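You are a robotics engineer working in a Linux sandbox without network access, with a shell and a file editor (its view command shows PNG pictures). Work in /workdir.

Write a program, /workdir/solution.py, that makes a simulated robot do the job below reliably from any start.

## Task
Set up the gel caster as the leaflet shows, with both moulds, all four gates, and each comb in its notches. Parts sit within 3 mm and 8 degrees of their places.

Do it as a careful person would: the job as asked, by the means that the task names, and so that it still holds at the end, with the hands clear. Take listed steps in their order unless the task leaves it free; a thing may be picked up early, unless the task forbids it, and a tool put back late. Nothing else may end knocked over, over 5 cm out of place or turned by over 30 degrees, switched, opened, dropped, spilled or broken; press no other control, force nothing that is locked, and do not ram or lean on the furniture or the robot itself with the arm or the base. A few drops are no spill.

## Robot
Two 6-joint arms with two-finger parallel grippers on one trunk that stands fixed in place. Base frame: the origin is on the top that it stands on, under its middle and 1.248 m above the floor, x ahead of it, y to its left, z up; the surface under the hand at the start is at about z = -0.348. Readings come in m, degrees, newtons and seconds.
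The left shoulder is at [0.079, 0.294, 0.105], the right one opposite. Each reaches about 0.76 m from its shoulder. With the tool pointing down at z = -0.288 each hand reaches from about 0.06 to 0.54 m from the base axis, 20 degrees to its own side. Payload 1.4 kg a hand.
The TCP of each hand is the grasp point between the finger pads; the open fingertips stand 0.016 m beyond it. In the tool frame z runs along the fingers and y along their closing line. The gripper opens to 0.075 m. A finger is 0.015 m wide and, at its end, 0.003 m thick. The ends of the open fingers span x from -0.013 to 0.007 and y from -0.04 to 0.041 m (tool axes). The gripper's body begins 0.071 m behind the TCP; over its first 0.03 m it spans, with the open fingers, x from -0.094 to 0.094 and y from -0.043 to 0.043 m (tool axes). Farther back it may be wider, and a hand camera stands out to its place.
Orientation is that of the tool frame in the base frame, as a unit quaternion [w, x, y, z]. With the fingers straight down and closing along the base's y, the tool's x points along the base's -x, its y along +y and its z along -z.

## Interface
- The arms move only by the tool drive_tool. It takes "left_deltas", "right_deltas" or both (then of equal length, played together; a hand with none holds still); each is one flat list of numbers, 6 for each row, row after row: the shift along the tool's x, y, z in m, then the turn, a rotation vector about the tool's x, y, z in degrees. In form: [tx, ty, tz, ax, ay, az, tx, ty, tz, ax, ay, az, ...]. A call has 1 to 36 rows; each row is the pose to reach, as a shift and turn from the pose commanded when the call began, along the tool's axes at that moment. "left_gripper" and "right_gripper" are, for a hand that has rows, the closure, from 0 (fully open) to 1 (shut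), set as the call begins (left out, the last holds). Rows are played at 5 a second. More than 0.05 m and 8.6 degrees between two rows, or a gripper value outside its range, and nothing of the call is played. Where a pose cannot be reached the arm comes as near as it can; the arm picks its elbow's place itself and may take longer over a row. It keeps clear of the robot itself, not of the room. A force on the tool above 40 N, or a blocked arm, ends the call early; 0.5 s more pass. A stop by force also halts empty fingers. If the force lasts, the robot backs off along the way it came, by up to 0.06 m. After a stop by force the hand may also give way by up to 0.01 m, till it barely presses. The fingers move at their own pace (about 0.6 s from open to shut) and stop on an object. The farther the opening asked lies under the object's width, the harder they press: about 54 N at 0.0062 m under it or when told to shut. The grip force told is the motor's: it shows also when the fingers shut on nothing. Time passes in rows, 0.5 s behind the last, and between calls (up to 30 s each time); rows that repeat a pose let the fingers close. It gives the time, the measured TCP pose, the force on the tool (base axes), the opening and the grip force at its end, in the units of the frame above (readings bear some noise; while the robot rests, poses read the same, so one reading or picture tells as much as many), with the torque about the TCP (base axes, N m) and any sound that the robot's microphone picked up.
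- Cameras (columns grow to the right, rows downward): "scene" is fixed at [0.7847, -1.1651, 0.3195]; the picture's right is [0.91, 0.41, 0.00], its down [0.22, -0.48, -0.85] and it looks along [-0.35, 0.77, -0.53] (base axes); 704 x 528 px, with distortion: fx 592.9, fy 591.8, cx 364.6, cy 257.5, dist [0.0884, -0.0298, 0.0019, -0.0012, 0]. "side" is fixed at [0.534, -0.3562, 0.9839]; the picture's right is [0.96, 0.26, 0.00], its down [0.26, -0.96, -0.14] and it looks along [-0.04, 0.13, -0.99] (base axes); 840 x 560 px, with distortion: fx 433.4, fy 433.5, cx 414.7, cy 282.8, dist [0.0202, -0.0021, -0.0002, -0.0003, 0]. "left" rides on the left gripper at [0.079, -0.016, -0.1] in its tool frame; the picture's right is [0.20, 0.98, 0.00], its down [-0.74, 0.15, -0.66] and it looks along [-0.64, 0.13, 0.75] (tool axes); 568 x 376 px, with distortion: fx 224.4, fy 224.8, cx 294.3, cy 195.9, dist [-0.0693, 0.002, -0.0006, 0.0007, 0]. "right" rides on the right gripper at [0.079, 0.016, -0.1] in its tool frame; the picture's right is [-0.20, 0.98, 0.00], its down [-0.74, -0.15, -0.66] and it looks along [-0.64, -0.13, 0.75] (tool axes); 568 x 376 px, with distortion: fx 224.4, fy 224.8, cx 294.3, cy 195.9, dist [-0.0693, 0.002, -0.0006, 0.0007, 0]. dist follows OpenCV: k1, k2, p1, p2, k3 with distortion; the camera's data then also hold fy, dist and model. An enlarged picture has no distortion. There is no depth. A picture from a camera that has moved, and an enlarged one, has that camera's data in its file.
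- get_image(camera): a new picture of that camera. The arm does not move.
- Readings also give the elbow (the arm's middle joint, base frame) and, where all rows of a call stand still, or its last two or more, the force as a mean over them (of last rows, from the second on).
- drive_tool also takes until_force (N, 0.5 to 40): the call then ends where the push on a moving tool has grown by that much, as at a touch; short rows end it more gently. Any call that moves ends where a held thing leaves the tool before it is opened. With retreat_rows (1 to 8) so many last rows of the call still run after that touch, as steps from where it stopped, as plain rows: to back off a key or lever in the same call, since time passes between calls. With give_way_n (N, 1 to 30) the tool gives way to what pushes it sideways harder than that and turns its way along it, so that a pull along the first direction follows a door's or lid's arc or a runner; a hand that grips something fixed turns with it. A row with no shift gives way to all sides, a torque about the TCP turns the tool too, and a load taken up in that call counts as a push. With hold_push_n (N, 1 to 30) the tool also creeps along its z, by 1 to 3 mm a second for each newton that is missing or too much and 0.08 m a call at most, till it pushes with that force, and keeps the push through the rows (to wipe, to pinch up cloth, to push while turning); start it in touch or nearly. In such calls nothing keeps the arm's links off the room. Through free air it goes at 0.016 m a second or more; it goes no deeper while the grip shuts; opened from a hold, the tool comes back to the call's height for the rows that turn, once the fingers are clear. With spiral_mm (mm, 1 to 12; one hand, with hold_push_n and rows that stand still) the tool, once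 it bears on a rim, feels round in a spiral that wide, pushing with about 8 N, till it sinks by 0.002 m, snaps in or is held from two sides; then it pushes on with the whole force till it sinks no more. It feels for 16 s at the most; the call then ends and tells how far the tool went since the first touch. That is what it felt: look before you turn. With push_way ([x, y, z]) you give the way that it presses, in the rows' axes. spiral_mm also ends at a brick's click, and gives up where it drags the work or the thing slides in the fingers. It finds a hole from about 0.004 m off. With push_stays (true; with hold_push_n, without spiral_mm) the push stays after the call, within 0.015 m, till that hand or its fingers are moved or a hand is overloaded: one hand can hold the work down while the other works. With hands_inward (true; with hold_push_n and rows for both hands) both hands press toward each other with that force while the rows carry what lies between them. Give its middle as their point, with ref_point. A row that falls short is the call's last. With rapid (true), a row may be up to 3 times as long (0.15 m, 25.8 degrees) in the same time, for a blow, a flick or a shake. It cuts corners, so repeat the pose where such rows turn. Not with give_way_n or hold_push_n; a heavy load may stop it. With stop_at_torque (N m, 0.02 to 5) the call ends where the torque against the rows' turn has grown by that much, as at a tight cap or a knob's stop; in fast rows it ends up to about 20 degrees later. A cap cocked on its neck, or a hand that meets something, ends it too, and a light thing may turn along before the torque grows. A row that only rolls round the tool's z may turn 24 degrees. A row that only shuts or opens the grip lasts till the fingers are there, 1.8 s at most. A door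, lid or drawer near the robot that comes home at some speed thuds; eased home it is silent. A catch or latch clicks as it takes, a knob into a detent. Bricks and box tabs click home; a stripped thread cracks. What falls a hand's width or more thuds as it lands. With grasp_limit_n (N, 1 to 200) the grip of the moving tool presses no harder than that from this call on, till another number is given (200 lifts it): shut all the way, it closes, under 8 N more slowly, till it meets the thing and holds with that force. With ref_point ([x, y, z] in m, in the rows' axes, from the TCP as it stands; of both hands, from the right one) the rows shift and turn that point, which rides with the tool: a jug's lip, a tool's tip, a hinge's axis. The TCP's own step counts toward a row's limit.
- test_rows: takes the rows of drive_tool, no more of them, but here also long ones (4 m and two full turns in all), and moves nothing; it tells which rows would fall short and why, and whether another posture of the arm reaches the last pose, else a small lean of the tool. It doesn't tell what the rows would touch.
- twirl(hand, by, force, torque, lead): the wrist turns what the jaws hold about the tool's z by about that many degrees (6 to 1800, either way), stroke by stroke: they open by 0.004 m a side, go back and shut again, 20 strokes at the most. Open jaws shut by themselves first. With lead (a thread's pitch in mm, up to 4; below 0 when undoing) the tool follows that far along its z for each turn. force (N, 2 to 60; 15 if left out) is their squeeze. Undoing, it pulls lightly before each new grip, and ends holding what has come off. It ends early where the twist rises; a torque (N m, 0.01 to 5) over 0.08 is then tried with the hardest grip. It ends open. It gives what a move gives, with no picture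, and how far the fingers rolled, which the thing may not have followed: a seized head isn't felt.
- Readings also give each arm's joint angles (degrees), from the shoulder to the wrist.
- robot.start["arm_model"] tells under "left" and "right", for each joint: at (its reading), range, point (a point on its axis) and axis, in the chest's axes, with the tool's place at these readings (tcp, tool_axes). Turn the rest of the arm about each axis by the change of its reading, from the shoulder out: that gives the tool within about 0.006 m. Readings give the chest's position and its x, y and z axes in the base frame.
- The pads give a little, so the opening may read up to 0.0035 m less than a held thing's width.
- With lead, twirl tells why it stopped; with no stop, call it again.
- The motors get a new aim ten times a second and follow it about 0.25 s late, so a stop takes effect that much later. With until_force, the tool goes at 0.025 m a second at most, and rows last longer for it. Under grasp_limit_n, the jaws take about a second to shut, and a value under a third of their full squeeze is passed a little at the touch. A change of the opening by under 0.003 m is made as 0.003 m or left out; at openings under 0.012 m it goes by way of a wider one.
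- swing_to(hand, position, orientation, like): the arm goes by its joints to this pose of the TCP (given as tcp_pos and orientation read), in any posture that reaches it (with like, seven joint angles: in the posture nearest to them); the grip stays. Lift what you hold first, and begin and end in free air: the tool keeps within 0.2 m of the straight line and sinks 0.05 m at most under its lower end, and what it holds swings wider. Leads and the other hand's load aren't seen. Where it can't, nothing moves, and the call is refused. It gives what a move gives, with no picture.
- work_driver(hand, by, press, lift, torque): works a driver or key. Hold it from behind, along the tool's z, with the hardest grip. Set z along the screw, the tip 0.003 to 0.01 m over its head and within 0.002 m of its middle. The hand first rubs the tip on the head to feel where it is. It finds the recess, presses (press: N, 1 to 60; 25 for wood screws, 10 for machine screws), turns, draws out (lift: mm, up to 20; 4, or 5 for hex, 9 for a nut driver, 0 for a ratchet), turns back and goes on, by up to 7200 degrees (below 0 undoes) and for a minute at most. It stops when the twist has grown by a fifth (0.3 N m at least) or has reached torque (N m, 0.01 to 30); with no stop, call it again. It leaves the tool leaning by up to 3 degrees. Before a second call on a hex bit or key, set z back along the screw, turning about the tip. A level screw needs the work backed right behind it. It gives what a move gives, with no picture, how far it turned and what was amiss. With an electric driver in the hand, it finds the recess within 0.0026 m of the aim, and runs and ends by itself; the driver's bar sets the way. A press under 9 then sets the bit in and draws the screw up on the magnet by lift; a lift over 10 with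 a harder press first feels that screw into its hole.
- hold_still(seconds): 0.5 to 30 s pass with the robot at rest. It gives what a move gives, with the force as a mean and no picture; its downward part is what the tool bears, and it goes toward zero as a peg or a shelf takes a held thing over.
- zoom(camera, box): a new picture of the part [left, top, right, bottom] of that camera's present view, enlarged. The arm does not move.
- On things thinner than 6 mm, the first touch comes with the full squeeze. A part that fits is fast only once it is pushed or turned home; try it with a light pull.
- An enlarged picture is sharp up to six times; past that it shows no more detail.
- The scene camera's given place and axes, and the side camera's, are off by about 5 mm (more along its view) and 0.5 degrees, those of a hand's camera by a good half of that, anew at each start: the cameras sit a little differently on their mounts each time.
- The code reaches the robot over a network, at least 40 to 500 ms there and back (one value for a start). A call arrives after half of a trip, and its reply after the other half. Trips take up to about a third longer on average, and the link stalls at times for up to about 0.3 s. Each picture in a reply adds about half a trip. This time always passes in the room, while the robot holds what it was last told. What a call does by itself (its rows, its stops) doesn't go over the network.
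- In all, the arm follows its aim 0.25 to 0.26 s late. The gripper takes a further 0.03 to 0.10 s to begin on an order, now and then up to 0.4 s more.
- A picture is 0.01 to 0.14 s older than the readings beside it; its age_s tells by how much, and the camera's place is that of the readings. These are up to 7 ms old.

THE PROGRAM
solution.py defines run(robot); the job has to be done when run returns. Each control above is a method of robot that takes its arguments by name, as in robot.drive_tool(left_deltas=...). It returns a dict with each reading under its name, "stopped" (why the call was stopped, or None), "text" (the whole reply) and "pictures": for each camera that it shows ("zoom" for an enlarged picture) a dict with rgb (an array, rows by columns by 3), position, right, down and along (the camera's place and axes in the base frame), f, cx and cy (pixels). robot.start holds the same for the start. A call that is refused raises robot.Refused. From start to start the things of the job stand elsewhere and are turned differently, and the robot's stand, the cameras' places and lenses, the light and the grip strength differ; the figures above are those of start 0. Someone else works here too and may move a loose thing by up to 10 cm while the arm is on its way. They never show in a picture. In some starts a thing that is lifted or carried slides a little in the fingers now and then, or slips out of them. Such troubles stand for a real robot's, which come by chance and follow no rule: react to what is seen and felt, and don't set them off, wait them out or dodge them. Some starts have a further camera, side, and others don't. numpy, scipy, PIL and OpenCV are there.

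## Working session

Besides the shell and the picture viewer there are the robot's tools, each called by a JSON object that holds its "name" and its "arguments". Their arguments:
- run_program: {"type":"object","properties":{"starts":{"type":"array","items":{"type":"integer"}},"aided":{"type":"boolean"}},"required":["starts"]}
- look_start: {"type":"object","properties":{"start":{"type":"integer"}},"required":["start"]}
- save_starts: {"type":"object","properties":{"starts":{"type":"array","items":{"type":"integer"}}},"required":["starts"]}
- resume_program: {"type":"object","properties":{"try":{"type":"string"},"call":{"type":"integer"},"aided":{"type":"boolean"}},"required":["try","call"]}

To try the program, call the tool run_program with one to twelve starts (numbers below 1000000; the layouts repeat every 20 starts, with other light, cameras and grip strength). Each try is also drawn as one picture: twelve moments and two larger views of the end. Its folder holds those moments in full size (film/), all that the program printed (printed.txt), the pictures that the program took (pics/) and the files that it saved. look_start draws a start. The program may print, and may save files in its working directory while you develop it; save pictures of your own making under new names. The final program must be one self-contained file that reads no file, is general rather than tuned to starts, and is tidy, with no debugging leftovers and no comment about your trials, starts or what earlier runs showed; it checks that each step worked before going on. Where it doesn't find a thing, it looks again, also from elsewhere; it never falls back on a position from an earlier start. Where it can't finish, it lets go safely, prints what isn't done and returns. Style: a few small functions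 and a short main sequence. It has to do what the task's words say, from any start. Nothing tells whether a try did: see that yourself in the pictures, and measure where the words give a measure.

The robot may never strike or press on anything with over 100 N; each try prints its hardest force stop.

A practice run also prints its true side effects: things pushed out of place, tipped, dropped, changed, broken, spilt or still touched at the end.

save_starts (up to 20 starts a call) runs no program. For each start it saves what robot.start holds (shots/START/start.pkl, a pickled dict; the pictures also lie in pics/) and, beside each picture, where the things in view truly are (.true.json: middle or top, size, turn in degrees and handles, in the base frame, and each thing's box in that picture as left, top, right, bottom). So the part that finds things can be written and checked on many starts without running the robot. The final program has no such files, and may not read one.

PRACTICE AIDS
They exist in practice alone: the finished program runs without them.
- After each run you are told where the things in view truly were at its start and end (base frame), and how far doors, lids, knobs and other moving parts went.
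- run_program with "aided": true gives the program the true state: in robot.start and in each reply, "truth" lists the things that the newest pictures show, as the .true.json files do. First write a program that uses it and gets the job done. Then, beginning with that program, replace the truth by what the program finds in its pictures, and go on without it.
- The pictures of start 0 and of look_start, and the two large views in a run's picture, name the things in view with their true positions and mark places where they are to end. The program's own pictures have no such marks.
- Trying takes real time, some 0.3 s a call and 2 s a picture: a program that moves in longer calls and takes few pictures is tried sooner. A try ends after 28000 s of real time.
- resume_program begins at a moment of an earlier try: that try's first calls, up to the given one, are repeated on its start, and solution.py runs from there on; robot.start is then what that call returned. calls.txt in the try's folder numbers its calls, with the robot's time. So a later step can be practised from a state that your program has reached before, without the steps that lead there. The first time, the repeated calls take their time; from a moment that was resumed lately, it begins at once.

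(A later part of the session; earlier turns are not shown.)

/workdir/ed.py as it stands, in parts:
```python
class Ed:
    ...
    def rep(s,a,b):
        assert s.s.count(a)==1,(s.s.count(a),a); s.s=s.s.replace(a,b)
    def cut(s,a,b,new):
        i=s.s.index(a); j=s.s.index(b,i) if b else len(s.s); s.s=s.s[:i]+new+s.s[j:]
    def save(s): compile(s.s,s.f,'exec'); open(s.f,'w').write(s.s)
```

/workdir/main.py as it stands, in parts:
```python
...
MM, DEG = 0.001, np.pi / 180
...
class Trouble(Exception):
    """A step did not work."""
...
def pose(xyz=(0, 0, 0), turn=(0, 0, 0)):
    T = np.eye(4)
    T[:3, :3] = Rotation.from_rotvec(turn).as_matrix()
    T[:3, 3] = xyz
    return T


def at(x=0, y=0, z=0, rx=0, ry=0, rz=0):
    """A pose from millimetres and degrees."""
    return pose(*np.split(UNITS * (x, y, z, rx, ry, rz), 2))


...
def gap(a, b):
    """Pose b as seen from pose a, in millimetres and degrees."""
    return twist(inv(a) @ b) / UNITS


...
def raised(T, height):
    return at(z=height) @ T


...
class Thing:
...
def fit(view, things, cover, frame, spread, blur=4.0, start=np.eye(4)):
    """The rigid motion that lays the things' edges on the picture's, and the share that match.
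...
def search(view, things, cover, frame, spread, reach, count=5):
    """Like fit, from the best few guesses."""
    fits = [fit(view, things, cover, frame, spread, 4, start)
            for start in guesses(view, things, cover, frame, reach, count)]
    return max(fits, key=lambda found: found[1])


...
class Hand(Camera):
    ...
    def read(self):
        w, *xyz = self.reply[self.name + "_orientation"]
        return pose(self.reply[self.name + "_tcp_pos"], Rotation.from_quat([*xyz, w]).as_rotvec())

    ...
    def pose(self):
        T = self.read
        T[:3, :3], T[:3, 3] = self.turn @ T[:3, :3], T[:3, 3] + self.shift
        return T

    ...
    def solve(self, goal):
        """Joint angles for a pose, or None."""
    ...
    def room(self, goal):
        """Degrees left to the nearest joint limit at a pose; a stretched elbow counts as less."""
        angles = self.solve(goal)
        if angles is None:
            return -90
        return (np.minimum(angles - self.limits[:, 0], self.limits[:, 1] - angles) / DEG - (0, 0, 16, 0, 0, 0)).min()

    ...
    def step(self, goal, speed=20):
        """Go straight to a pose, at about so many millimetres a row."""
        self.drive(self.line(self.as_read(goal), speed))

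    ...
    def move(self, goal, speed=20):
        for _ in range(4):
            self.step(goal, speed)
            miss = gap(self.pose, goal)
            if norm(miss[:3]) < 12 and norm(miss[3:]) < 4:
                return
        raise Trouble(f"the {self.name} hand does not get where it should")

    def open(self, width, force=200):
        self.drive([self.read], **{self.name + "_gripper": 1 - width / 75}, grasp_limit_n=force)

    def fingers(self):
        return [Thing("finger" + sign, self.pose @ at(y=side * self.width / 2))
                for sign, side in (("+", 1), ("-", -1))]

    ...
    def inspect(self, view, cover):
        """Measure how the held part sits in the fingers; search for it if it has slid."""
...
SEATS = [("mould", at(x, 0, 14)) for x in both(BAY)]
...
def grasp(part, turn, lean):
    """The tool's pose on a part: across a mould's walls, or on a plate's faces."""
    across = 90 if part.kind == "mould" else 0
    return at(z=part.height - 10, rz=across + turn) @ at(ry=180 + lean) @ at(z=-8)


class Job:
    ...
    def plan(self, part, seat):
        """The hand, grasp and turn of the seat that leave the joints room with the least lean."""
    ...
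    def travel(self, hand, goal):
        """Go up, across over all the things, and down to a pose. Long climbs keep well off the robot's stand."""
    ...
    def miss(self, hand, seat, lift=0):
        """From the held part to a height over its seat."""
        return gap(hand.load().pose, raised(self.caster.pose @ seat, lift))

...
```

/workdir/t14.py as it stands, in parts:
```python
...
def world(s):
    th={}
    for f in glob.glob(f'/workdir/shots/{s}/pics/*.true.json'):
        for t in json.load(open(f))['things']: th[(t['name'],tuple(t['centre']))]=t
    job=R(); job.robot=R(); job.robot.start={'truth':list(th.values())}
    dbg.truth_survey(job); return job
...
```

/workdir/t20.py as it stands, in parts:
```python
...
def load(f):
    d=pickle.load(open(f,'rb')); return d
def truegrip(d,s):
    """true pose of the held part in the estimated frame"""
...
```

```bash
cd /workdir && cat dbg.py ed.py solution.py t20.py t22.py t23.py; ls
```

```text
"""dev wrapper: logging, overlays, truth survey"""
import glob, json, time, pickle, os
import numpy as np, cv2
import main as m
from main import *
np.set_printoptions(formatter={'float':lambda v:'%.1f'%v},linewidth=200)
NAMES={'gel mould':'mould','casting gate':'gate','fine comb':'fine comb','coarse comb':'coarse comb'}
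S=dict(drives=[],looks=[],n=0,truth=[],calls=0,save=True)
def true_thing(t):
    kind=NAMES.get(t['name'])
    if kind is None: return None
    dz={'mould':-15,'gate':-17}.get(kind,-5.5)
    return Thing(kind,pose(t['centre'])@at(rz=t['yaw'])@at(z=dz))
def truth_survey(job):
    tr=job.robot.start['truth']; tr=tr['things'] if isinstance(tr,dict) else tr
    parts=[p for p in map(true_thing,tr) if p]
    ms=[p for p in parts if p.kind=='mould']; gs=[p for p in parts if p.kind=='gate']
    C=ms[0].pose.copy(); C[:3,3]=np.mean([p.pose[:3,3] for p in ms],0)
    if (inv(C)@gs[0].pose)[0,3]>0: C=C@at(rz=180)
    job.caster=Thing('caster',C); gr=Thing('gate rack',C@at(-320,10)); cr=Thing('comb rack',C@at(320,10))
    for p in parts:
        if p.kind=='gate': p.base=gr
        elif 'comb' in p.kind: p.base=cr
    job.things=[job.caster,gr,cr]+parts
def draw(view,groups,cover=(),scale=1.5):
    img=(255*(view.rgb[:,:,::-1]/255.)**0.7).astype(np.uint8); img=cv2.resize(img,None,fx=scale,fy=scale,interpolation=cv2.INTER_CUBIC)
    everything=[t for g in groups for t in g]+list(cover)
    for g,col in zip(groups,((0,0,255),(0,255,0),(255,128,0),(255,0,255))):
        if not g: continue
        P,_=view.edges(g,[t for t in everything if t not in g])
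        for u,v in view.project(P):
            x,y=int(round((u+.5)*scale-.5)),int(round((v+.5)*scale-.5)); img[y:y+2,x:x+2]=col
    return img
import builtins
def log(*a):
    with open('log.txt','a') as f: builtins.print(*a,file=f)
def say(*a): log(*a); builtins.print(*a)
class Spy:
    def __init__(s,robot): s.r=robot; s.start=robot.start; s.Refused=robot.Refused
    def __getattr__(s,name):
        f=getattr(s.r,name)
        def g(**kw):
            out=f(**kw); S['calls']+=1
            if out.get('truth'): S['truth']=out['truth']['things'] if isinstance(out['truth'],dict) else out['truth']
            if name=='drive_tool':
                h='left' if 'left_deltas' in kw else 'right'; d=np.reshape(kw[h+'_deltas'],(-1,6))
                extra=[l for l in out['text'].split('\n') if not l.startswith(('left_','right_','time_s','chest','truth')) and 'joints allow' not in l]
                log(f"   #{S['calls']} t{out['time_s']:.0f} {h[0]} rows {len(d)} d",d[-1]*[1e3,1e3,1e3,1,1,1],'F',np.array(out[h+'_contact_force']),'w %.1f g %.0f'%(out[h+'_grip_width']*1e3,out[h+'_grip_force']),out['stopped'] or '',' '.join(extra)[:300])
                if out['stopped'] or extra: S['notes'].append(f"#{S['calls']} {out['stopped']} {' '.join(extra)[:120]}")
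            return out
        return g
def wrap(cls,name,before=None,after=None):
    f=getattr(cls,name)
    def g(*a,**k):
        if before: before(*a,**k)
        out=f(*a,**k)
        if after: after(out,*a,**k)
        return out
    setattr(cls,name,g)
def true_of(kind,P):
    tt=[(norm(p.pose[:3,3]-P[:3,3]),p,t) for t in S['truth'] for p in [true_thing(t)] if p and p.kind==kind]
    if not tt: return ''
    _,p,t=min(tt,key=lambda a:a[0]); T=p.pose if abs(gap(P,p.pose)[5])<90 else p.pose@at(rz=180)
    h={'gate':17,'mould':15}.get(kind,5.5)
    return f" true-est {gap(P@at(z=h),T@at(z=h))[[0,1,2,5]]} tilt {t['tilt']}"
def after_orient(score,hand,view,things,*a,**k):
    S['n']+=1
    log(f" L{S['n']} #{S['calls']} {hand.name[0]} {things[0].kind} sc {score:.2f} corr {np.r_[hand.shift[2]*1e3,Rotation.from_matrix(hand.turn).as_rotvec()[:2]/DEG]} base {twist(things[0].pose)[[0,1,5]]/UNITS[[0,1,5]]}"+(f" hand {gap(S['aim'][0].pose@S['aim'][1],hand.pose)}" if S.get('aim') else ''))
    S['scores'].append(score)
    pickle.dump(dict(jpg=cv2.imencode('.png',view.rgb)[1],f=view.f,centre=view.centre,cam=view.pose,hand=hand.name,pose=hand.pose,read=hand.read,eye=hand.eye,width=hand.width,held=hand.held and hand.held.kind,grip=getattr(hand,'grip',None),taken=getattr(hand,'taken',None),group=[(t.kind,t.pose) for t in things],truth=S['truth']),open(f"L{S['n']:03d}.pkl",'wb'))
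    cv2.imwrite(f"L{S['n']:03d}.jpg",draw(view,[things,[hand.load()] if hand.held else [],hand.fingers()]))
def after_inspect(score,hand,view,cover,*a,**k):
    P=hand.load().pose
    log(f"    held {score:.2f} {gap(goal(),P)} slid {gap(S['taken'],hand.grip)}")
    cv2.imwrite(f"L{S['n']:03d}.jpg",draw(view,[cover,[hand.load()],hand.fingers()]))
def true_base(kind,P):
    if 'world' not in S: return ''
    ts=[t for t in S['world'].things if t.kind==kind]
    g=min((gap(t.pose,P) for t in ts),key=lambda g:norm(g[:3]))
    if kind!='caster': g[5]=(g[5]+90)%180-90
    return str(g[[0,1,2,5]].round().astype(int))
def after_confirm(score,cam,things,guess,level):
    S['c']=S.get('c',0)+1
    line=f" C{S['c']} {cam.name} {things[0].kind} {score} sc {max(S['sc'][-2:]):.2f} vote {S['vote']:.2f} guess {true_base(things[0].kind,guess)} got {true_base(things[0].kind,things[0].pose) if score else ''}"+''.join(t.kind[0] for t in things[1:] if 'comb' in t.kind)
    (say if S.get('loud') else log)(line)
    cv2.imwrite(f"C{S['c']:02d}.jpg",draw(S['view'],[things],cam.cover(),1))
def install(truth=True):
    S.update(notes=[],scores=[],t0=time.time(),c0=time.process_time())
    wrap(m.Camera,'picture',after=lambda v,*a:S.update(view=v))
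    S['sc']=[]; wrap(m,'search',after=lambda o,*a:S['sc'].append(o[1])); wrap(m,'spot',after=lambda o,*a:S.update(vote=o[0][1])); wrap(m.View,'redness',after=lambda r,v,c,*a:log('    redness %.2f'%r,c.kind))
    wrap(m.Camera,'confirm',after=after_confirm)
    wrap(m.Job,'find_again',before=lambda job,hand,base:(log('FIND',base.kind),S['notes'].append(f"#{S['calls']} find {base.kind}")))
    wrap(m.Hand,'orient',after=after_orient); wrap(m.Hand,'inspect',after=after_inspect)
    wrap(m.Hand,'calibrate',after=lambda sc,h:log('calibrate',h.name,'%.2f'%sc))
    wrap(m.Job,'measure',after=lambda sc,job,hand,view,part,*a:log(f"    measure {sc:.2f} {gap(goal(),part.pose)}"))
    wrap(m.Job,'pick',before=lambda job,hand,part,grip,*a:(S.update(goal=(part.base,inv(part.base.pose)@part.pose),aim=(part,grip)),log('PICK',hand.name,part.kind,part.pose[:3,3]*1e3,'lean %.0f'%np.degrees(np.arcsin(grip[2,0])))))
    wrap(m.Job,'place',before=lambda job,hand,seat,*a:(S.update(goal=(job.caster,seat),taken=hand.taken,aim=None),log('PLACE',hand.name,seat[:3,3]*1e3)))
    wrap(m.Job,'insert',after=lambda ok,job,hand,*a:ok or (log('JAM'),S['notes'].append(f"#{S['calls']} jam {hand.held.kind}")))
def goal(): return S['goal'][0].pose@S['goal'][1]
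def go(robot,main=None):
    install()
    if 'truth' in robot.start:
        class W: pass
        w=W(); w.robot=robot
        try: truth_survey(w); S['world']=w
        except Exception as e: print('no world',e)
    try: (main or m.run)(Spy(robot))
    except Trouble as e:
        say('TROUBLE',type(e).__name__,e if not isinstance(e,Lost) else e.args[0].kind,'at call',S['calls'])
        robot.get_image(camera='scene')
    say('notes',S['notes'][:12])
    if S['scores']: say('looks',S['n'],'min score %.2f median %.2f'%(min(S['scores']),np.median(S['scores'])),'real %.0f cpu %.0f'%(time.time()-S['t0'],time.process_time()-S['c0']))
class Ed:
    def __init__(s,f='main.py'): s.f=f; s.s=open(f).read()
    def rep(s,a,b):
        assert s.s.count(a)==1,(s.s.count(a),a); s.s=s.s.replace(a,b)
    def cut(s,a,b,new):
        i=s.s.index(a); j=s.s.index(b,i) if b else len(s.s); s.s=s.s[:i]+new+s.s[j:]
    def save(s): compile(s.s,s.f,'exec'); open(s.f,'w').write(s.s)
import sys; sys.path.insert(0,'/workdir')
import dbg
def run(robot): dbg.go(robot)
import pickle, glob, sys, dbg
from main import *
from t14 import world
def load(f):
    d=pickle.load(open(f,'rb')); return d
def truegrip(d,s):
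    """true pose of the held part in the estimated frame"""
    C=world.cache.setdefault(s%20,None) or world(s%20); world.cache[s%20]=C
    M=d['group'][0][1]@inv(C.caster.pose)
    P=d['pose']@d['grip']; best=None
    for t in d['truth']:
        p=dbg.true_thing(t)
        if p and p.kind==d['held']:
            T=M@p.pose
            if abs(gap(P,T)[5])>90: T=T@at(rz=180)
            if best is None or norm(gap(P,T)[:3])<norm(gap(P,best[0])[:3]): best=(T,t['tilt'])
    return best
world.cache={}
if __name__=='__main__':
  for run in sys.argv[1:]:
    s=int(run.split('start')[1]); last=None; n=0
    for f in sorted(glob.glob(run+'/L*.pkl')):
        d=load(f)
        if not d['held'] or d['group'][0][0]!='caster': n=0; continue
        n+=1
        if n==1: t0=d['taken']
        if n not in (2,3,5): continue
        T,tilt=truegrip(d,s); h={'gate':17,'mould':15}.get(d['held'],5.5)
        G=d['pose']@t0
        print(f[-8:-4],d['held'],'lean %.0f'%np.degrees(np.arcsin(inv(t0)[2,0])),'camx %.0f'%((inv(t0)@d['eye'])[0,3]*1e3),'w %.1f'%d['width'],'est',gap(t0@at(z=h),d['grip']@at(z=h))[[0,1,2,4]],'true',gap(G@at(z=h),T@at(z=h))[:3],'tilt',tilt,'est tilt %.1f'%np.degrees(np.arccos((d['pose']@d['grip'])[2,2])))
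import pickle, glob, sys, dbg
from main import *
from t20 import truegrip
from t11 import load
PR={'old':None,'a':(1.5,.1,5,.15,6,.15),'b':(1,.05,5,.07,5,.07),'c':(0.5,.1,4,.15,3,.15),'d':(3,.05,6,.07,8,.07)}
rows=[]
for run in sys.argv[2:]:
    s=int(run.split('start')[1]); n=0
    for f in sorted(glob.glob(run+'/L*.pkl')):
        d=pickle.load(open(f,'rb'))
        if not d['held'] or d['group'][0][0]!='caster' or d['held']=='mould': n=0; continue
        n+=1
        if n==1: t0=d['taken']
        if n not in (2,4,5): continue
        d=load(f); T,tilt=truegrip(d,s); h={'gate':17}.get(d['held'],5.5)
        part=Thing(d['held'],d['pose']@t0); cover=d['fingers']+d['grp']; fr=d['pose']@at(z=8); r=[]
        for k,sp in PR.items():
            if sp: mo,sc=search(d['view'],[part],cover,fr,sp,(0,0,10,0,15,0),3); P=mo@part.pose
            else: P=d['pose']@d['grip']; sc=0
            e=gap(P@at(z=h),T@at(z=h)); r.append([*e[:3],tilt-np.degrees(np.arccos(min(1,P[2,2]))),sc])
        rows.append((s,f[-8:-4],d['held'],np.array(r)))
pickle.dump(rows,open(sys.argv[1],'wb'))
import pickle,numpy as np
np.set_printoptions(precision=2,suppress=True)
rows=pickle.load(open('v/r1.pkl','rb'))+pickle.load(open('v/r2.pkl','rb'))
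for kind in ('gate','comb'):
  for slide in (0,1):
    a=np.array([r[3] for r in rows if kind in r[2] and (r[0] in (111,123))==slide])
    print(kind,slide,len(a))
    for k in range(a.shape[1]): print('  ',k,'rms',np.sqrt((a[:,k,:4]**2).mean(0)),'max',abs(a[:,k,:4]).max(0),'z mean %.2f'%a[:,k,2].mean(),'sc %.2f %.2f'%(a[:,k,4].mean(),a[:,k,4].min()))
__pycache__
cad.py
cal.py
core.py
dbg.py
dev.py
ed.py
exp_hop.py
main.py
main_v1.py
main_v2.py
mont.py
pics
runs
shots
sol_dev.py
solution.py
start0
t1.py
t10.py
t11.py
t12.py
t13.py
t14.py
t15.py
t16.py
t17.py
t18.py
t19.py
t2.py
t20.py
t21.py
t22.py
t23.py
t3.py
t4.py
t5.py
t6.py
t7.py
t8.py
t9.py
v
```

```bash
cd /workdir && cat t11.py | head -30; cat t14.py | head -20; cat t19.py; ls runs | tail -15; du -sh runs; df -h . | tail -1
```

```text
import glob,pickle,sys,dbg
from main import *
def load(f):
    d=pickle.load(open(f,'rb')); v=View.__new__(View)
    v.rgb=cv2.imdecode(d['jpg'],1); v.f=d['f']; v.centre=d['centre']; v.pose=d['cam']; v.size=np.array(v.rgb.shape[1::-1])
    v.tone=cv2.GaussianBlur(10*np.sqrt(v.rgb.astype(np.float32)+4),(0,0),0.8); d['view']=v
    d['fingers']=[Thing('finger'+s,d['pose']@at(y=k*d['width']/2)) for s,k in(('+',1),('-',-1))]
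    d['grp']=[Thing(k,T) for k,T in d['group']]
    return d
def err(d,P):
    tt=[(norm(p.pose[:3,3]-P[:3,3]),p,t) for t in d['truth'] for p in [dbg.true_thing(t)] if p and p.kind==d['held']]
    _,p,t=min(tt,key=lambda a:a[0]); T=p.pose if abs(gap(P,p.pose)[5])<90 else p.pose@at(rz=180)
    h=17 if d['held']=='gate' else 15 if d['held']=='mould' else 5.5
    return np.r_[gap(P@at(z=h),T@at(z=h))[:3],t['tilt']-np.degrees(np.arccos(min(1,P[2,2])))]
if __name__=='__main__':
  for run in sys.argv[1:]:
    last=None; acc=[]
    def flush():
        if acc:
            a=np.array(acc); print(last[0],last[1],len(a),'prior',a[:,:4].mean(0),'fit',a[:,4:8].mean(0),'sd',a[:,4:8].std(0),'slid',a[:,8:14].mean(0),'sc %.2f'%a[:,14].mean())
    for f in sorted(glob.glob(f'runs/{run}/L*.pkl')):
        d=pickle.load(open(f,'rb'))
        if not d['held'] or d['group'][0][0]!='caster': flush(); acc=[]; continue
        P=d['pose']@d['taken']
        if (inv(d['group'][0][1])@P)[2,3]/MM<{'mould':14,'gate':17}.get(d['held'],36)+24: continue
        d=load(f); last=(f[-8:-4],d['held'])
        mo,sc=fit(d['view'],[Thing(d['held'],P)],d['fingers']+d['grp'],d['pose'],(3,0.3,3,0.4,4,0.4))
        acc.append(np.r_[err(d,P),err(d,mo@P),gap(P,mo@P),sc])
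import pickle, numpy as np, cv2, json, glob
import dbg
from main import *
class R: pass
def world(s):
    th={}
    for f in glob.glob(f'/workdir/shots/{s}/pics/*.true.json'):
        for t in json.load(open(f))['things']: th[(t['name'],tuple(t['centre']))]=t
    job=R(); job.robot=R(); job.robot.start={'truth':list(th.values())}
    dbg.truth_survey(job); return job
if __name__=='__main__':
    rows={}
    for s in range(20):
        st=pickle.load(open(f'shots/{s}/start.pkl','rb'))
        for cam,p in st['pictures'].items():
            v=View(p); rgb=cv2.GaussianBlur(v.rgb.astype(np.float32),(0,0),1)+2
            L=np.log(rgb); ok=(v.rgb.min(2)>30)&(v.rgb.max(2)<250)
            c=L-L.mean(2,keepdims=True); cast=np.median(c[ok],0)
            c-=cast
            a=(c[...,0]-c[...,1]); b=((c[...,0]+c[...,1])/2-c[...,2]); lum=np.exp(L.mean(2)); lum/=np.median(lum)
import pickle, dbg, sys, time
from main import *
from t14 import world
class R: pass
for s in (0,2,6,8,11,4,9):
    r=R(); r.start=pickle.load(open(f'shots/{s}/start.pkl','rb')); job=Job(r); w=world(s)
    job.things,job.caster=w.things,w.caster; job.level=job.caster.pose[2,3]/MM
    line=f'{s}:'
    for stage in ('mould','gate','comb'):
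        while job.free_seats(stage):
            hand,grip,seat,part,n=job.choose(stage)
            room=min(hand.room(raised(T@grip,l)) for T in (part.pose,job.caster.pose@seat) for l in (-12,60))
            line+=f" {hand.name[0]}{np.degrees(np.arcsin(grip[2,0])):.0f}/{room:.0f}"
            job.seated[n]=part; part.pose=job.caster.pose@seat
        line+=' |'
    print(line)
016_start44
016_start46
016_start9
017_start21
017_start23
017_start26
017_start29
018_start102
018_start104
018_start105
018_start107
018_start108
018_start110
018_start111
018_start123
1.9G	runs
/dev/vda        252G  3.4G   78G   5% /
```

```bash
cd /workdir && cat > t24.py <<'E'
import pickle, glob, sys, dbg
from main import *
from t20 import truegrip
from t11 import load
PR={'tight':None,'a':(1.5,.1,5,.15,6,.15),'c':(0.5,.1,4,.15,3,.15),'e':(1,.3,4,.4,3,.4)}
rows=[]
for run in sys.argv[2:]:
    s=int(run.split('start')[1]); n=0
    for f in sorted(glob.glob(run+'/L*.pkl')):
        d=pickle.load(open(f,'rb'))
        if not d['held'] or d['group'][0][0]!='caster': n=0; continue
        n+=1
        if n==1: t0=d['taken']
        if n not in (1,2,4,6): continue
        d=load(f); T,tilt=truegrip(d,s); h={'gate':17,'mould':15}.get(d['held'],5.5)
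        part=Thing(d['held'],d['pose']@t0); cover=d['fingers']+d['grp']; fr=d['pose']@at(z=8); r=[]
        tz=gap(part.pose@at(z=h),T@at(z=h))[2]
        for k,sp in PR.items():
            if sp: mo,sc=search(d['view'],[part],cover,fr,sp,(0,0,10,0,15,0),3)
            else: mo,sc=fit(d['view'],[part],cover,d['pose'],(1,.3,1,.4,.7,.4))
            P=mo@part.pose
            e=gap(P@at(z=h),T@at(z=h)); g=gap(fr,mo@fr); r.append([*e[:3],tilt-np.degrees(np.arccos(min(1,P[2,2]))),sc,g[2],g[4],tz])
        rows.append((s,f[-8:-4],d['held'],n,np.array(r)))
pickle.dump(rows,open(sys.argv[1],'wb'))
E
(python3 t24.py v/r1.pkl runs/018_start111 runs/018_start102 runs/018_start104 runs/018_start105 & python3 t24.py v/r2.pkl runs/018_start123 runs/018_start107 runs/018_start108 runs/018_start110; wait) 2>&1 | tail -3
cat > t25.py <<'E'
import pickle,numpy as np
np.set_printoptions(precision=2,suppress=True,linewidth=200)
rows=pickle.load(open('v/r1.pkl','rb'))+pickle.load(open('v/r2.pkl','rb'))
for s,L,kind,n,r in rows:
    if s in (111,123) and n<=2: print(s,L,kind[:5],n,'tz %.1f'%r[0,7],*['| %.2f z%.1f r%.1f e%.1f %.1f %.1f'%(x[4],x[5],x[6],x[0],x[2],x[3]) for x in r])
for kind in ('mould','gate','comb'):
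    a=np.array([r[4] for r in rows if kind in r[2] and r[0] not in (111,123)])
    print(kind,len(a))
    for k in range(a.shape[1]): print('  ',k,'rms',np.sqrt((a[:,k,:4]**2).mean(0)),'max',abs(a[:,k,:4]).max(0),'dsc mean %.2f max %.2f'%((a[:,k,4]-a[:,0,4]).mean(),(a[:,k,4]-a[:,0,4]).max()),'sc min %.2f'%a[:,k,4].min(),'z',np.percentile(a[:,k,5],[0,50,90,100]))
E
python3 t25.py
```

```text
111 L004 mould 1 tz 0.0 | 0.76 z-0.2 r-0.2 e-0.4 -0.3 0.4 | 0.76 z-0.2 r-0.2 e-0.4 -0.3 0.5 | 0.76 z-0.3 r-0.2 e-0.4 -0.3 0.5 | 0.76 z-0.2 r-0.2 e-0.4 -0.3 0.4
111 L005 mould 2 tz -0.3 | 0.76 z-0.3 r-0.0 e0.5 -0.7 -0.2 | 0.76 z-0.3 r-0.0 e0.5 -0.7 -0.2 | 0.76 z-0.3 r-0.0 e0.5 -0.7 -0.2 | 0.75 z-0.3 r-0.0 e0.5 -0.7 -0.2
111 L015 mould 1 tz -0.2 | 0.78 z-0.2 r-0.1 e0.5 -0.4 -0.1 | 0.78 z-0.2 r-0.1 e0.5 -0.4 -0.1 | 0.78 z-0.2 r-0.1 e0.5 -0.4 -0.1 | 0.78 z-0.2 r-0.1 e0.5 -0.4 -0.1
111 L016 mould 2 tz -0.4 | 0.79 z-0.1 r-0.0 e0.6 -0.6 -0.5 | 0.79 z-0.1 r-0.0 e0.6 -0.6 -0.5 | 0.79 z-0.1 r-0.0 e0.6 -0.6 -0.5 | 0.79 z-0.1 r-0.0 e0.6 -0.6 -0.5
111 L027 gate 1 tz 0.2 | 0.70 z0.2 r0.4 e-0.3 0.8 -0.1 | 0.70 z-0.1 r0.8 e0.1 0.7 -0.5 | 0.70 z0.1 r0.5 e-0.3 0.8 -0.2 | 0.70 z0.5 r0.9 e-0.4 1.0 -0.6
111 L028 gate 2 tz 0.0 | 0.69 z0.0 r0.5 e-0.3 0.5 0.4 | 0.68 z-0.6 r0.9 e0.4 0.1 0.5 | 0.68 z-0.2 r0.5 e-0.2 0.3 0.6 | 0.68 z0.4 r1.0 e-0.4 0.8 0.4
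111 L040 gate 1 tz -5.6 | 0.65 z2.3 r-0.4 e1.4 -3.1 1.5 | 0.71 z4.9 r-2.7 e0.0 -0.7 -0.0 | 0.70 z5.5 r-2.5 e-0.3 -0.1 0.2 | 0.71 z5.2 r-2.7 e-0.2 -0.3 -0.1
111 L041 gate 2 tz -4.7 | 0.70 z2.1 r-0.5 e1.4 -2.3 -1.8 | 0.72 z5.1 r-2.7 e-0.1 0.6 0.5 | 0.72 z5.9 r-2.4 e-0.6 1.3 0.2 | 0.73 z4.9 r-2.8 e-0.1 0.3 0.5
123 L004 mould 1 tz 0.0 | 0.79 z-0.1 r-0.0 e-0.4 -0.1 -0.6 | 0.79 z-0.1 r-0.0 e-0.4 -0.1 -0.6 | 0.79 z-0.1 r-0.0 e-0.4 -0.0 -0.6 | 0.79 z-0.1 r-0.0 e-0.4 -0.1 -0.6
123 L005 mould 2 tz 0.3 | 0.80 z-0.1 r0.0 e-0.2 0.2 -0.2 | 0.80 z-0.1 r0.0 e-0.2 0.2 -0.2 | 0.80 z-0.1 r0.0 e-0.2 0.2 -0.2 | 0.80 z-0.1 r0.0 e-0.2 0.2 -0.2
123 L014 mould 1 tz -0.1 | 0.74 z-0.2 r-0.1 e-0.1 -0.4 0.2 | 0.75 z-0.2 r-0.1 e-0.1 -0.4 0.1 | 0.74 z-0.2 r-0.1 e-0.1 -0.4 0.1 | 0.75 z-0.2 r-0.1 e-0.1 -0.4 0.2
123 L015 mould 2 tz 0.2 | 0.77 z-0.3 r-0.0 e0.1 -0.2 -0.4 | 0.77 z-0.3 r-0.0 e0.1 -0.2 -0.4 | 0.76 z-0.3 r-0.0 e0.1 -0.2 -0.4 | 0.77 z-0.3 r0.0 e0.1 -0.2 -0.4
123 L029 gate 1 tz -4.5 | 0.57 z1.2 r0.3 e1.4 -3.1 -1.5 | 0.65 z4.1 r-1.8 e0.2 -0.3 0.5 | 0.65 z4.5 r-1.6 e-0.1 -0.0 0.3 | 0.65 z4.6 r-1.6 e-0.2 0.1 0.2
123 L030 gate 2 tz -4.6 | 0.65 z2.0 r0.1 e1.6 -2.2 -1.3 | 0.66 z4.5 r-1.0 e-0.0 -0.1 -0.2 | 0.67 z4.7 r-1.1 e-0.3 0.1 -0.1 | 0.66 z4.9 r-1.0 e-0.4 0.3 -0.2
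123 L065 gate 1 tz -5.6 | 0.63 z2.3 r-0.2 e0.4 -3.2 -1.7 | 0.67 z5.4 r-2.1 e-0.8 -0.2 -0.4 | 0.68 z5.9 r-1.8 e-1.0 0.3 -0.5 | 0.67 z6.2 r-1.9 e-1.1 0.7 -0.5
123 L066 gate 2 tz -5.6 | 0.68 z2.6 r-0.4 e-0.1 -2.8 -1.7 | 0.70 z5.4 r-1.9 e-1.2 -0.1 -0.3 | 0.70 z5.9 r-1.6 e-1.4 0.3 -0.5 | 0.70 z6.0 r-1.8 e-1.4 0.5 -0.3
123 L076 gate 1 tz -0.5 | 0.68 z0.2 r0.1 e-0.9 -0.3 -0.4 | 0.67 z-0.2 r0.2 e-0.7 -0.7 -0.5 | 0.67 z-0.3 r0.2 e-0.6 -0.8 -0.5 | 0.68 z0.6 r0.2 e-1.1 0.1 -0.6
123 L077 gate 2 tz -1.0 | 0.68 z0.3 r0.1 e-1.1 -0.8 -0.4 | 0.68 z0.1 r0.3 e-0.9 -1.0 -0.7 | 0.68 z-0.0 r0.3 e-0.9 -1.1 -0.6 | 0.69 z0.8 r0.4 e-1.3 -0.3 -0.7
123 L087 gate 1 tz 0.1 | 0.71 z0.2 r0.1 e-1.3 0.3 -0.3 | 0.70 z-0.2 r0.1 e-1.1 -0.1 -0.3 | 0.70 z-0.2 r0.1 e-1.1 -0.1 -0.3 | 0.71 z0.4 r0.2 e-1.4 0.5 -0.4
123 L088 gate 2 tz 0.7 | 0.68 z0.5 r-0.1 e-1.8 1.2 -0.3 | 0.68 z-0.0 r-0.4 e-1.5 0.7 -0.4 | 0.68 z0.0 r-0.0 e-1.6 0.7 -0.3 | 0.68 z1.2 r-0.4 e-2.1 1.9 -0.4
123 L098 coars 1 tz -4.3 | 0.81 z2.1 r-0.8 e-2.5 -2.0 0.0 | 0.81 z4.7 r-2.7 e-0.9 0.3 -0.3 | 0.80 z5.4 r-0.8 e-0.9 1.1 -0.1 | 0.82 z4.1 r-2.8 e-1.1 -0.2 0.0
123 L099 coars 2 tz -3.8 | 0.80 z2.2 r-0.8 e-2.0 -1.5 0.3 | 0.80 z4.7 r-2.7 e-0.5 1.0 -0.3 | 0.79 z5.4 r-0.9 e-0.4 1.7 0.5 | 0.81 z4.2 r-2.8 e-0.7 0.4 -0.3
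mould 48
   0 rms [0.29 0.29 0.47 0.34] max [0.57 0.66 1.17 0.81] dsc mean 0.00 max 0.00 sc min 0.76 z [-0.75 -0.25  0.03  0.22]
   1 rms [0.29 0.29 0.47 0.36] max [0.57 0.64 1.19 0.89] dsc mean -0.00 max 0.00 sc min 0.76 z [-0.73 -0.25  0.05  0.24]
   2 rms [0.29 0.29 0.47 0.36] max [0.57 0.65 1.19 0.88] dsc mean -0.00 max 0.00 sc min 0.76 z [-0.73 -0.26  0.05  0.23]
   3 rms [0.29 0.29 0.47 0.34] max [0.57 0.66 1.18 0.81] dsc mean 0.00 max 0.00 sc min 0.76 z [-0.76 -0.25  0.03  0.22]
gate 96
   0 rms [0.54 0.43 0.62 0.41] max [1.31 1.21 1.53 0.83] dsc mean 0.00 max 0.00 sc min 0.62 z [-0.59  0.04  0.31  0.45]
   1 rms [0.47 0.42 0.63 0.88] max [1.64 1.19 1.51 4.28] dsc mean -0.00 max 0.01 sc min 0.61 z [-1.47 -0.16  0.25  0.51]
   2 rms [0.48 0.42 0.61 0.6 ] max [1.23 1.2  1.29 2.26] dsc mean -0.00 max 0.01 sc min 0.60 z [-1.06 -0.02  0.4   0.72]
   3 rms [0.59 0.44 0.81 0.62] max [1.61 1.19 2.   1.82] dsc mean -0.00 max 0.02 sc min 0.61 z [-1.17  0.22  0.9   1.33]
comb 96
   0 rms [0.39 0.48 0.43 0.54] max [1.12 1.27 1.18 1.21] dsc mean 0.00 max 0.00 sc min 0.75 z [-0.51 -0.13  0.16  0.47]
   1 rms [0.52 0.43 0.64 0.48] max [1.26 1.18 1.41 1.14] dsc mean -0.00 max 0.00 sc min 0.75 z [-0.6   0.21  0.87  1.66]
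   2 rms [0.56 0.43 0.68 0.48] max [1.52 1.15 1.54 1.26] dsc mean -0.00 max 0.01 sc min 0.75 z [-0.61  0.33  1.04  1.64]
   3 rms [0.41 0.5  0.49 0.55] max [1.19 1.31 1.25 1.11] dsc mean 0.00 max 0.01 sc min 0.76 z [-1.29 -0.42  0.3   1.09]
```

```bash
cd /workdir && cp main.py main_v3.py && cat > e1.py <<'E'
from ed import Ed
e=Ed()
e.cut('    def inspect(self, view, cover):','\n\n# ---------------------------------------------------------------- handling','''    def inspect(self, view, cover):
        """Measure how the held part sits in the fingers: as it was taken, or slid down and tipped."""
        part, cover = Thing(self.held.kind, self.pose @ self.taken), [*cover, *self.fingers()]
        pinch = part.pose @ grasp(part, 0, 0) @ at(z=8)
        motion, score = search(view, [part], cover, pinch, (1.2, 0.3, 4, 0.4, 3, 0.4), (0, 0, 12, 0, 18, 0), 3)
        if (abs(gap(pinch, motion @ pinch)[[2, 4]]) < (2.3, 4)).all():
            motion, score = fit(view, [part], cover, pinch, (1, 0.3, 1, 0.4, 0.7, 0.4))
        self.grip = inv(self.pose) @ motion @ part.pose
        return score
''')
e.rep("hand.held, hand.match, part.base = part, 1.0, None","hand.held, part.base = part, None")
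e.rep('''        if angles is None:
            raise Trouble(f"the {self.name} hand cannot reach")
''','''        if angles is None:
            return self.step(goal, 8)
''')
e.rep('''room = min(hand.room(raised(T @ grip, lift)) for T in (part.pose, goal) for lift in (-12, 60))''',
'''room = min(hand.room(spare @ T @ grip) for T in (part.pose, goal) for spare in (at(20, 0, -12), at(z=60)))''')
e.rep('''        for lift in (20.5, 13, 5.5, -2.5):''','''        captive = 7 if hand.held.kind == "gate" else 4.5
        for lift in (20.5, 13, 5.5, -2.5):''')
e.rep('''            if self.miss(hand, seat, lift)[2] < -4 or abs(gap(grip, hand.grip)[4]) > 4:
                return False''','''            height, tipped = -self.miss(hand, seat)[2], abs(gap(grip, hand.grip)[4]) > 4
            if height > captive and (height > lift + 4 or tipped):
                return False''')
e.save()
E
python3 e1.py && python3 t19.py; python3 - <<'E'
import re
s=open('/workdir/t19.py').read().replace('from main import','from main_v3 import'); exec(s)
E
```

```text
0: r-5/35 l-5/40 | r-25/17 r-5/25 r-5/30 r-5/37 | l-5/21 l-5/23 l-5/16 l-5/22 |
2: r-5/29 l-5/41 | l-35/21 r-15/24 r-10/26 r-5/36 | l-5/7 l-5/11 l-5/13 l-5/15 |
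6: l-5/33 r-5/41 | r-5/18 r-5/20 r-5/15 r-5/17 | l-15/15 l-10/26 l-5/37 l-5/38 |
8: l-5/32 r-5/34 | r-30/15 r-5/28 r-5/28 r-5/28 | l-15/25 l-10/28 l-5/31 l-5/31 |
0: r-5/35 l-5/40 | r-20/16 r-5/25 r-5/30 r-5/37 | l-5/21 l-5/23 l-5/16 l-5/22 |
2: r-5/29 l-5/41 | r-30/14 r-15/24 r-5/19 r-5/36 | l-5/7 l-5/11 l-5/13 l-5/15 |
6: l-5/33 r-5/41 | r-5/18 r-5/20 r-5/15 r-5/17 | l-15/15 l-10/26 l-5/37 l-5/38 |
8: l-5/32 r-5/34 | r-20/17 r-5/28 r-5/28 r-5/28 | l-10/19 l-5/23 l-5/31 l-5/31 |
11: r-5/29 l-5/36 | r-35/17 r-10/23 r-5/14 r-5/36 | l-5/22 l-5/23 l-5/21 l-5/23 |
4: l-10/13 r-5/20 | l-30/17 l-20/18 l-15/14 l-10/18 | r-5/4 r-5/8 r-5/11 r-5/12 |
9: r-5/16 l-5/18 | l-15/12 l-5/12 l-10/15 l-5/15 | r-20/12 r-15/13 r-5/11 r-10/13 |Traceback (most recent call last):
  File "/workdir/t19.py", line 11, in <module>
    hand,grip,seat,part,n=job.choose(stage)
                          ~~~~~~~~~~^^^^^^^
  File "/workdir/main.py", line 679, in choose
    raise Trouble(f"no hand reaches a {stage} and its place")
main.Trouble: no hand reaches a gate and its place
```

```bash
cd /workdir && grep -n "PICK\|PLACE" runs/018_start111/log.txt; awk '/PLACE/{n++} n==4' runs/018_start111/log.txt | cut -c1-260 | head -32
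```

```text
13:PICK right mould [398.2 -170.9 -343.1] lean -5
24:PLACE right [-56.0 0.0 14.0]
54:PICK left mould [402.8 228.5 -343.1] lean -5
65:PLACE left [56.0 0.0 14.0]
95:PICK right gate [334.1 -287.3 -332.1] lean -30
108:PLACE right [56.0 -53.5 17.0]
139:PICK right gate [367.4 -283.0 -332.1] lean -10
153:PLACE right [56.0 53.5 17.0]
PLACE right [56.0 53.5 17.0]
   #135 t236 r rows 4 d [-7.8 0.9 -43.2 -0.0 -0.0 -0.0] F [0.6 -0.2 -2.2] w 4.4 g 35  
   #136 t240 r rows 17 d [-375.4 43.9 67.1 -0.7 0.2 -0.7] F [-2.4 -3.1 1.5] w 4.2 g 34  
   #137 t241 r rows 3 d [4.9 2.1 16.1 -0.2 0.3 -0.1] F [-2.2 -3.9 1.8] w 4.2 g 34  
 L40 #138 r caster sc 0.77 corr [-0.9 -0.4 -2.1] base [393.8 39.9 87.0]
    held 0.70 [2.6 -3.4 40.7 -0.4 -5.6 0.5] slid [1.9 -0.2 -4.9 -0.5 -6.3 0.2]
   #139 t246 r rows 8 d [1.0 2.7 12.2 -0.4 5.6 0.5] F [-1.2 -3.7 4.7] w 4.2 g 34  
 L41 #140 r caster sc 0.67 corr [-1.9 0.3 -2.1] base [393.8 39.6 87.1]
    held 0.73 [3.2 -2.2 28.0 0.6 -0.9 0.4] slid [1.5 0.3 -4.7 0.2 -6.1 0.3]
   #141 t249 r rows 8 d [2.6 2.7 -0.6 0.6 0.9 0.3] F [-1.2 -2.0 1.0] w 4.2 g 34  
 L42 #142 r caster sc 0.74 corr [-1.0 -0.3 -1.7] base [393.2 38.8 86.8]
    held 0.73 [-1.7 2.5 28.7 0.0 0.6 -0.1] slid [1.9 -0.2 -4.9 -0.3 -6.3 0.2]
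   #143 t252 r rows 8 d [-1.2 -2.5 0.2 -0.0 -0.6 -0.1] F [0.6 0.7 0.1] w 4.2 g 34  
 L43 #144 r caster sc 0.75 corr [-1.4 -0.3 -1.8] base [394.2 38.4 86.8]
    held 0.71 [-0.3 0.5 26.7 0.0 0.1 0.1] slid [1.9 -0.2 -4.8 -0.3 -6.2 0.2]
   #145 t255 r rows 4 d [0.2 -0.5 6.2 0.0 -0.0 0.1] F [-2.5 -2.3 2.7] w 4.2 g 34  
 L44 #146 r caster sc 0.73 corr [-1.2 -0.5 -2.0] base [394.1 38.6 86.8]
    held 0.71 [2.1 -0.9 20.8 -0.4 -0.4 0.2] slid [1.9 -0.2 -5.0 -0.4 -6.4 0.2]
   #147 t257 r rows 4 d [1.7 0.1 7.7 -0.2 0.1 0.1] F [-1.5 -0.8 1.3] w 4.2 g 34  
 L45 #148 r caster sc 0.73 corr [-1.2 -0.3 -1.9] base [394.6 37.9 86.6]
    held 0.67 [0.8 0.1 12.9 -0.1 -0.0 0.2] slid [1.5 -0.2 -4.9 -0.3 -6.0 0.2]
   #149 t260 r rows 4 d [1.0 -0.4 7.3 -0.1 0.0 0.1] F [-0.4 -1.7 1.8] w 4.2 g 34  
 L46 #150 r caster sc 0.75 corr [-1.0 -0.3 -1.8] base [394.4 37.6 86.4]
    held 0.67 [0.0 0.6 6.9 -0.1 -0.2 0.3] slid [1.5 -0.1 -5.0 -0.3 -6.0 0.3]
   #151 t262 r rows 5 d [0.7 -0.8 9.4 -0.1 0.0 0.2] F [-0.7 -1.4 1.2] w 4.2 g 35  right hand out of reach, approached as far as the arm can: row 2 (row 2: the arm is stretched; short by 0.004 m and 0.0 degrees)
 L47 #152 r caster sc 0.74 corr [-1.4 -0.2 -1.8] base [394.1 38.2 86.6]
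    held 0.68 [0.1 0.6 5.5 -0.0 -0.3 0.3] slid [1.6 -0.0 -4.9 -0.1 -6.1 0.2]
JAM
   #153 t264 r rows 7 d [-2.2 1.0 -30.4 0.0 -0.0 -0.0] F [2.5 3.5 -2.5] w 4.2 g 34  
 L48 #154 r caster sc 0.74 corr [-2.9 -0.4 -1.9] base [395.6 38.3 86.7]
    held 0.71 [-7.0 3.8 27.8 -0.1 0.9 0.0] slid [1.8 -0.3 -4.9 -0.5 -6.3 0.1]
   #155 t268 r rows 9 d [-6.4 -3.8 -0.5 -0.1 -0.9 0.0] F [-2.2 -2.6 1.7] w 4.2 g 34  
```

```bash
cd /workdir && cat > t26.py <<'E'
import pickle, dbg, sys, time
from main import *
from t14 import world
class R: pass
s=int(sys.argv[1]); r=R(); r.start=pickle.load(open(f'shots/{s}/start.pkl','rb')); job=Job(r); w=world(s)
print(job.hands[1].limits/DEG)
g=[t for t in w.things if t.kind=='gate']
for n in range(2,6):
    goal=w.caster.pose@SEATS[n][1]
    for hand in job.hands:
      for turn in (0,180):
        line=''
        for lean in (-5,-15,-25,-35,-45):
            out=[]
            for sp in (at(),at(0,0,-12),at(20,0,-12)):
                a=hand.solve(sp@goal@grasp(g[0],turn,lean)); out.append('--' if a is None else '%.0f'%(a[2]/DEG))
            line+=f' {lean}:'+'/'.join(out)
        if line.count('--')<15: print(n,goal[:3,3]*1e3,hand.name,turn,line)
E
python3 t26.py 11
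```

```text
[[-148.0 173.0]
 [-88.0 118.0]
 [2.0 175.0]
 [-88.0 88.0]
 [2.0 178.0]
 [-118.0 118.0]]
2 [456.5 -16.0 -327.0] left 180  -5:--/--/-- -15:44/41/-- -25:60/57/47 -35:69/67/58 -45:75/73/65
2 [456.5 -16.0 -327.0] right 0  -5:37/32/-- -15:57/54/42 -25:68/66/57 -35:75/73/65 -45:80/78/70
3 [349.5 -16.0 -327.0] left 180  -5:71/69/63 -15:84/82/77 -25:94/92/87 -35:101/99/94 -45:105/103/98
3 [349.5 -16.0 -327.0] right 0  -5:81/79/73 -15:92/90/85 -25:100/98/93 -35:106/104/99 -45:109/107/103
4 [456.5 96.0 -327.0] left 0  -5:75/73/65 -15:--/--/55 -25:--/--/-- -35:--/--/-- -45:--/--/--
4 [456.5 96.0 -327.0] left 180  -5:66/64/54 -15:75/73/65 -25:82/80/72 -35:85/84/76 -45:87/85/78
4 [456.5 96.0 -327.0] right 0  -5:--/--/-- -15:--/--/-- -25:--/--/-- -35:44/41/-- -45:57/54/42
5 [349.5 96.0 -327.0] left 180  -5:99/97/92 -15:106/105/100 -25:112/110/105 -35:115/113/109 -45:116/114/110
5 [349.5 96.0 -327.0] right 0  -5:26/--/-- -15:58/55/47 -25:73/71/65 -35:83/81/76 -45:90/88/83
```

```bash
cd /workdir && cat > e2.py <<'E'
from ed import Ed
e=Ed()
e.rep("import itertools\n","import itertools\nfrom collections import namedtuple\n")
e.rep('''        return (np.minimum(angles - self.limits[:, 0], self.limits[:, 1] - angles) / DEG - (0, 0, 16, 0, 0, 0)).min()''',
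'''        return min(*(angles - self.limits[:, 0]) / DEG, *(self.limits[:, 1] - angles) / DEG, 0.4 * (angles[2] / DEG - 14))''')
e.rep('''

def grasp(part, turn, lean):''','''Move = namedtuple("Move", "cost hand part grip number seat")


def cost(move):
    return move.cost


def grasp(part, turn, lean):''')
e.cut('    def plan(self, part, seat):','    def travel(','''    def plan(self, part, number):
        """The move of a part to a seat that leaves the joints room with the least lean."""
        kind, seat = SEATS[number]
        moves = [Move(1e3, None, part, None, number, seat)]
        for hand, turn, flip in itertools.product(self.hands, (0, 180), (0, 180)):
            goal = self.caster.pose @ seat @ at(rz=flip)
            if part.kind != kind or abs(gap(part.pose, goal)[5]) > 120:
                continue
            way = norm(part.pose[:2, 3] - goal[:2, 3]) + norm(part.pose[:2, 3] - hand.pivots[0, :2])
            for lean in range(-5, -35, -5):
                grip = grasp(part, turn, lean)
                room = min(hand.room(raised(T @ grip, lift)) for T in (part.pose, goal) for lift in (-12, 60))
                moves.append(Move(max(0, 14 - room) * 5 - lean + 10 * way, hand, part, grip, number, seat @ at(rz=flip)))
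                if room > 14:
                    break
        return min(moves, key=cost)

    def free_seats(self, stage):
        return [n for n, (kind, _) in enumerate(SEATS) if stage in kind and n not in self.seated]

    def choose(self, stage):
        """Share out a stage's parts among its free seats, hardest first; a far seat is filled from a nearer one."""
        parts = [t for t in self.things if t.kind.endswith(stage) and t not in self.seated.values()]
        plans = [[self.plan(part, n) for part in parts] for n in self.free_seats(stage)]
        pairs = zip(*linear_sum_assignment([[move.cost ** 2 for move in row] for row in plans]))
        moves = sorted((plans[i][j] for i, j in pairs), key=cost)
        best = far = moves[-1]
        if far.cost > 42:
            options = [moves[0]]
            for n, part in self.seated.items():
                relay = self.plan(part, far.number)
                options.append(relay._replace(cost=10 + max(relay.cost, self.plan(far.part, n).cost)))
            best = min(options, key=cost)
        if best.cost > 110:
            raise Trouble(f"no hand reaches a {stage} and its place")
        return best

''')
e.rep('''        hand.held, part.base = part, None
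''','''        hand.held, part.base = part, None
        self.seated = {n: other for n, other in self.seated.items() if other is not part}
''')
e.rep('''                    hand, grip, seat, part, n = self.choose(stage)
''','''                    _, hand, part, grip, n, seat = self.choose(stage)
''')
e.save()
E
python3 e2.py && cat > t19.py <<'E'
import pickle, dbg, sys, time
from main import *
from t14 import world
class R: pass
for s in (0,2,6,8,11,4,9):
    r=R(); r.start=pickle.load(open(f'shots/{s}/start.pkl','rb')); job=Job(r); w=world(s)
    job.things,job.caster=w.things,w.caster; job.level=job.caster.pose[2,3]/MM
    line=f'{s}:'
    for stage in ('mould','gate','comb'):
        while job.free_seats(stage):
            c,hand,part,grip,n,seat=job.choose(stage)
            room=min(hand.room(raised(T@grip,l)) for T in (part.pose,job.caster.pose@seat) for l in (-12,60))
            line+=f" {'*' if part in job.seated.values() else ''}{hand.name[0]}{n}{np.degrees(np.arcsin(grip[2,0])):.0f}/{room:.0f}({c:.0f})"
            job.seated={k:v for k,v in job.seated.items() if v is not part}
            job.seated[n]=part; part.pose=job.caster.pose@seat
        line+=' |'
    print(line)
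E
time python3 t19.py
```

```text
0: r0-5/25(10) l1-5/32(9) | r4-25/15(31) r5-5/14(11) r2-5/19(11) r3-5/30(11) | l6-5/21(11) l9-5/23(11) l7-5/20(11) l8-5/22(11) |
2: r0-5/19(10) l1-5/35(9) | r3-5/25(11) r2-10/14(16) *l4-5/30(20) r5-20/17(26) r3-5/25(10) | l6-5/15(13) l7-5/13(17) l9-5/11(28) l8-5/7(43) |
6: l1-5/23(10) r0-5/33(9) | r4-5/17(12) r2-5/20(11) r5-5/15(11) r3-5/17(10) | l7-20/17(26) l6-15/18(21) l9-5/24(11) l8-5/27(11) |
8: l1-5/22(10) r0-5/23(10) | r4-25/13(37) r5-5/17(12) r2-5/16(12) r3-5/28(11) | l7-15/14(22) l6-10/16(17) l9-5/24(12) l8-5/28(11) |
11: r0-5/18(10) l1-5/26(10) | r3-5/26(12) *l4-5/20(21) r5-15/16(21) r2-15/16(21) r3-5/26(11) | l6-5/20(12) l9-5/23(12) l7-5/15(12) l8-5/23(11) |
4: l0-10/13(19) r1-5/20(9) | l2-10/18(16) l3-15/14(21) *r5-5/15(25) l4-20/15(26) l2-10/18(15) | r8-5/12(21) r9-5/11(25) r7-5/8(41) r6-5/4(62) |
9: r1-5/16(9) l0-5/18(9) | l5-15/12(30) l3-5/12(20) l4-10/15(17) l2-5/15(11) | r6-20/12(36) r7-15/13(29) r9-5/11(23) r8-10/13(19) |
real	1m34.488s
user	1m33.265s
sys	0m0.224s
```

```bash
cd /workdir && python3 - <<'E'
s=open('dbg.py').read()
s=s.replace("""        robot.get_image(camera='scene')""","""        for c in ('scene','left','right'): robot.get_image(camera=c)""")
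open('dbg.py','w').write(s)
E
```

```text
(no output)
```

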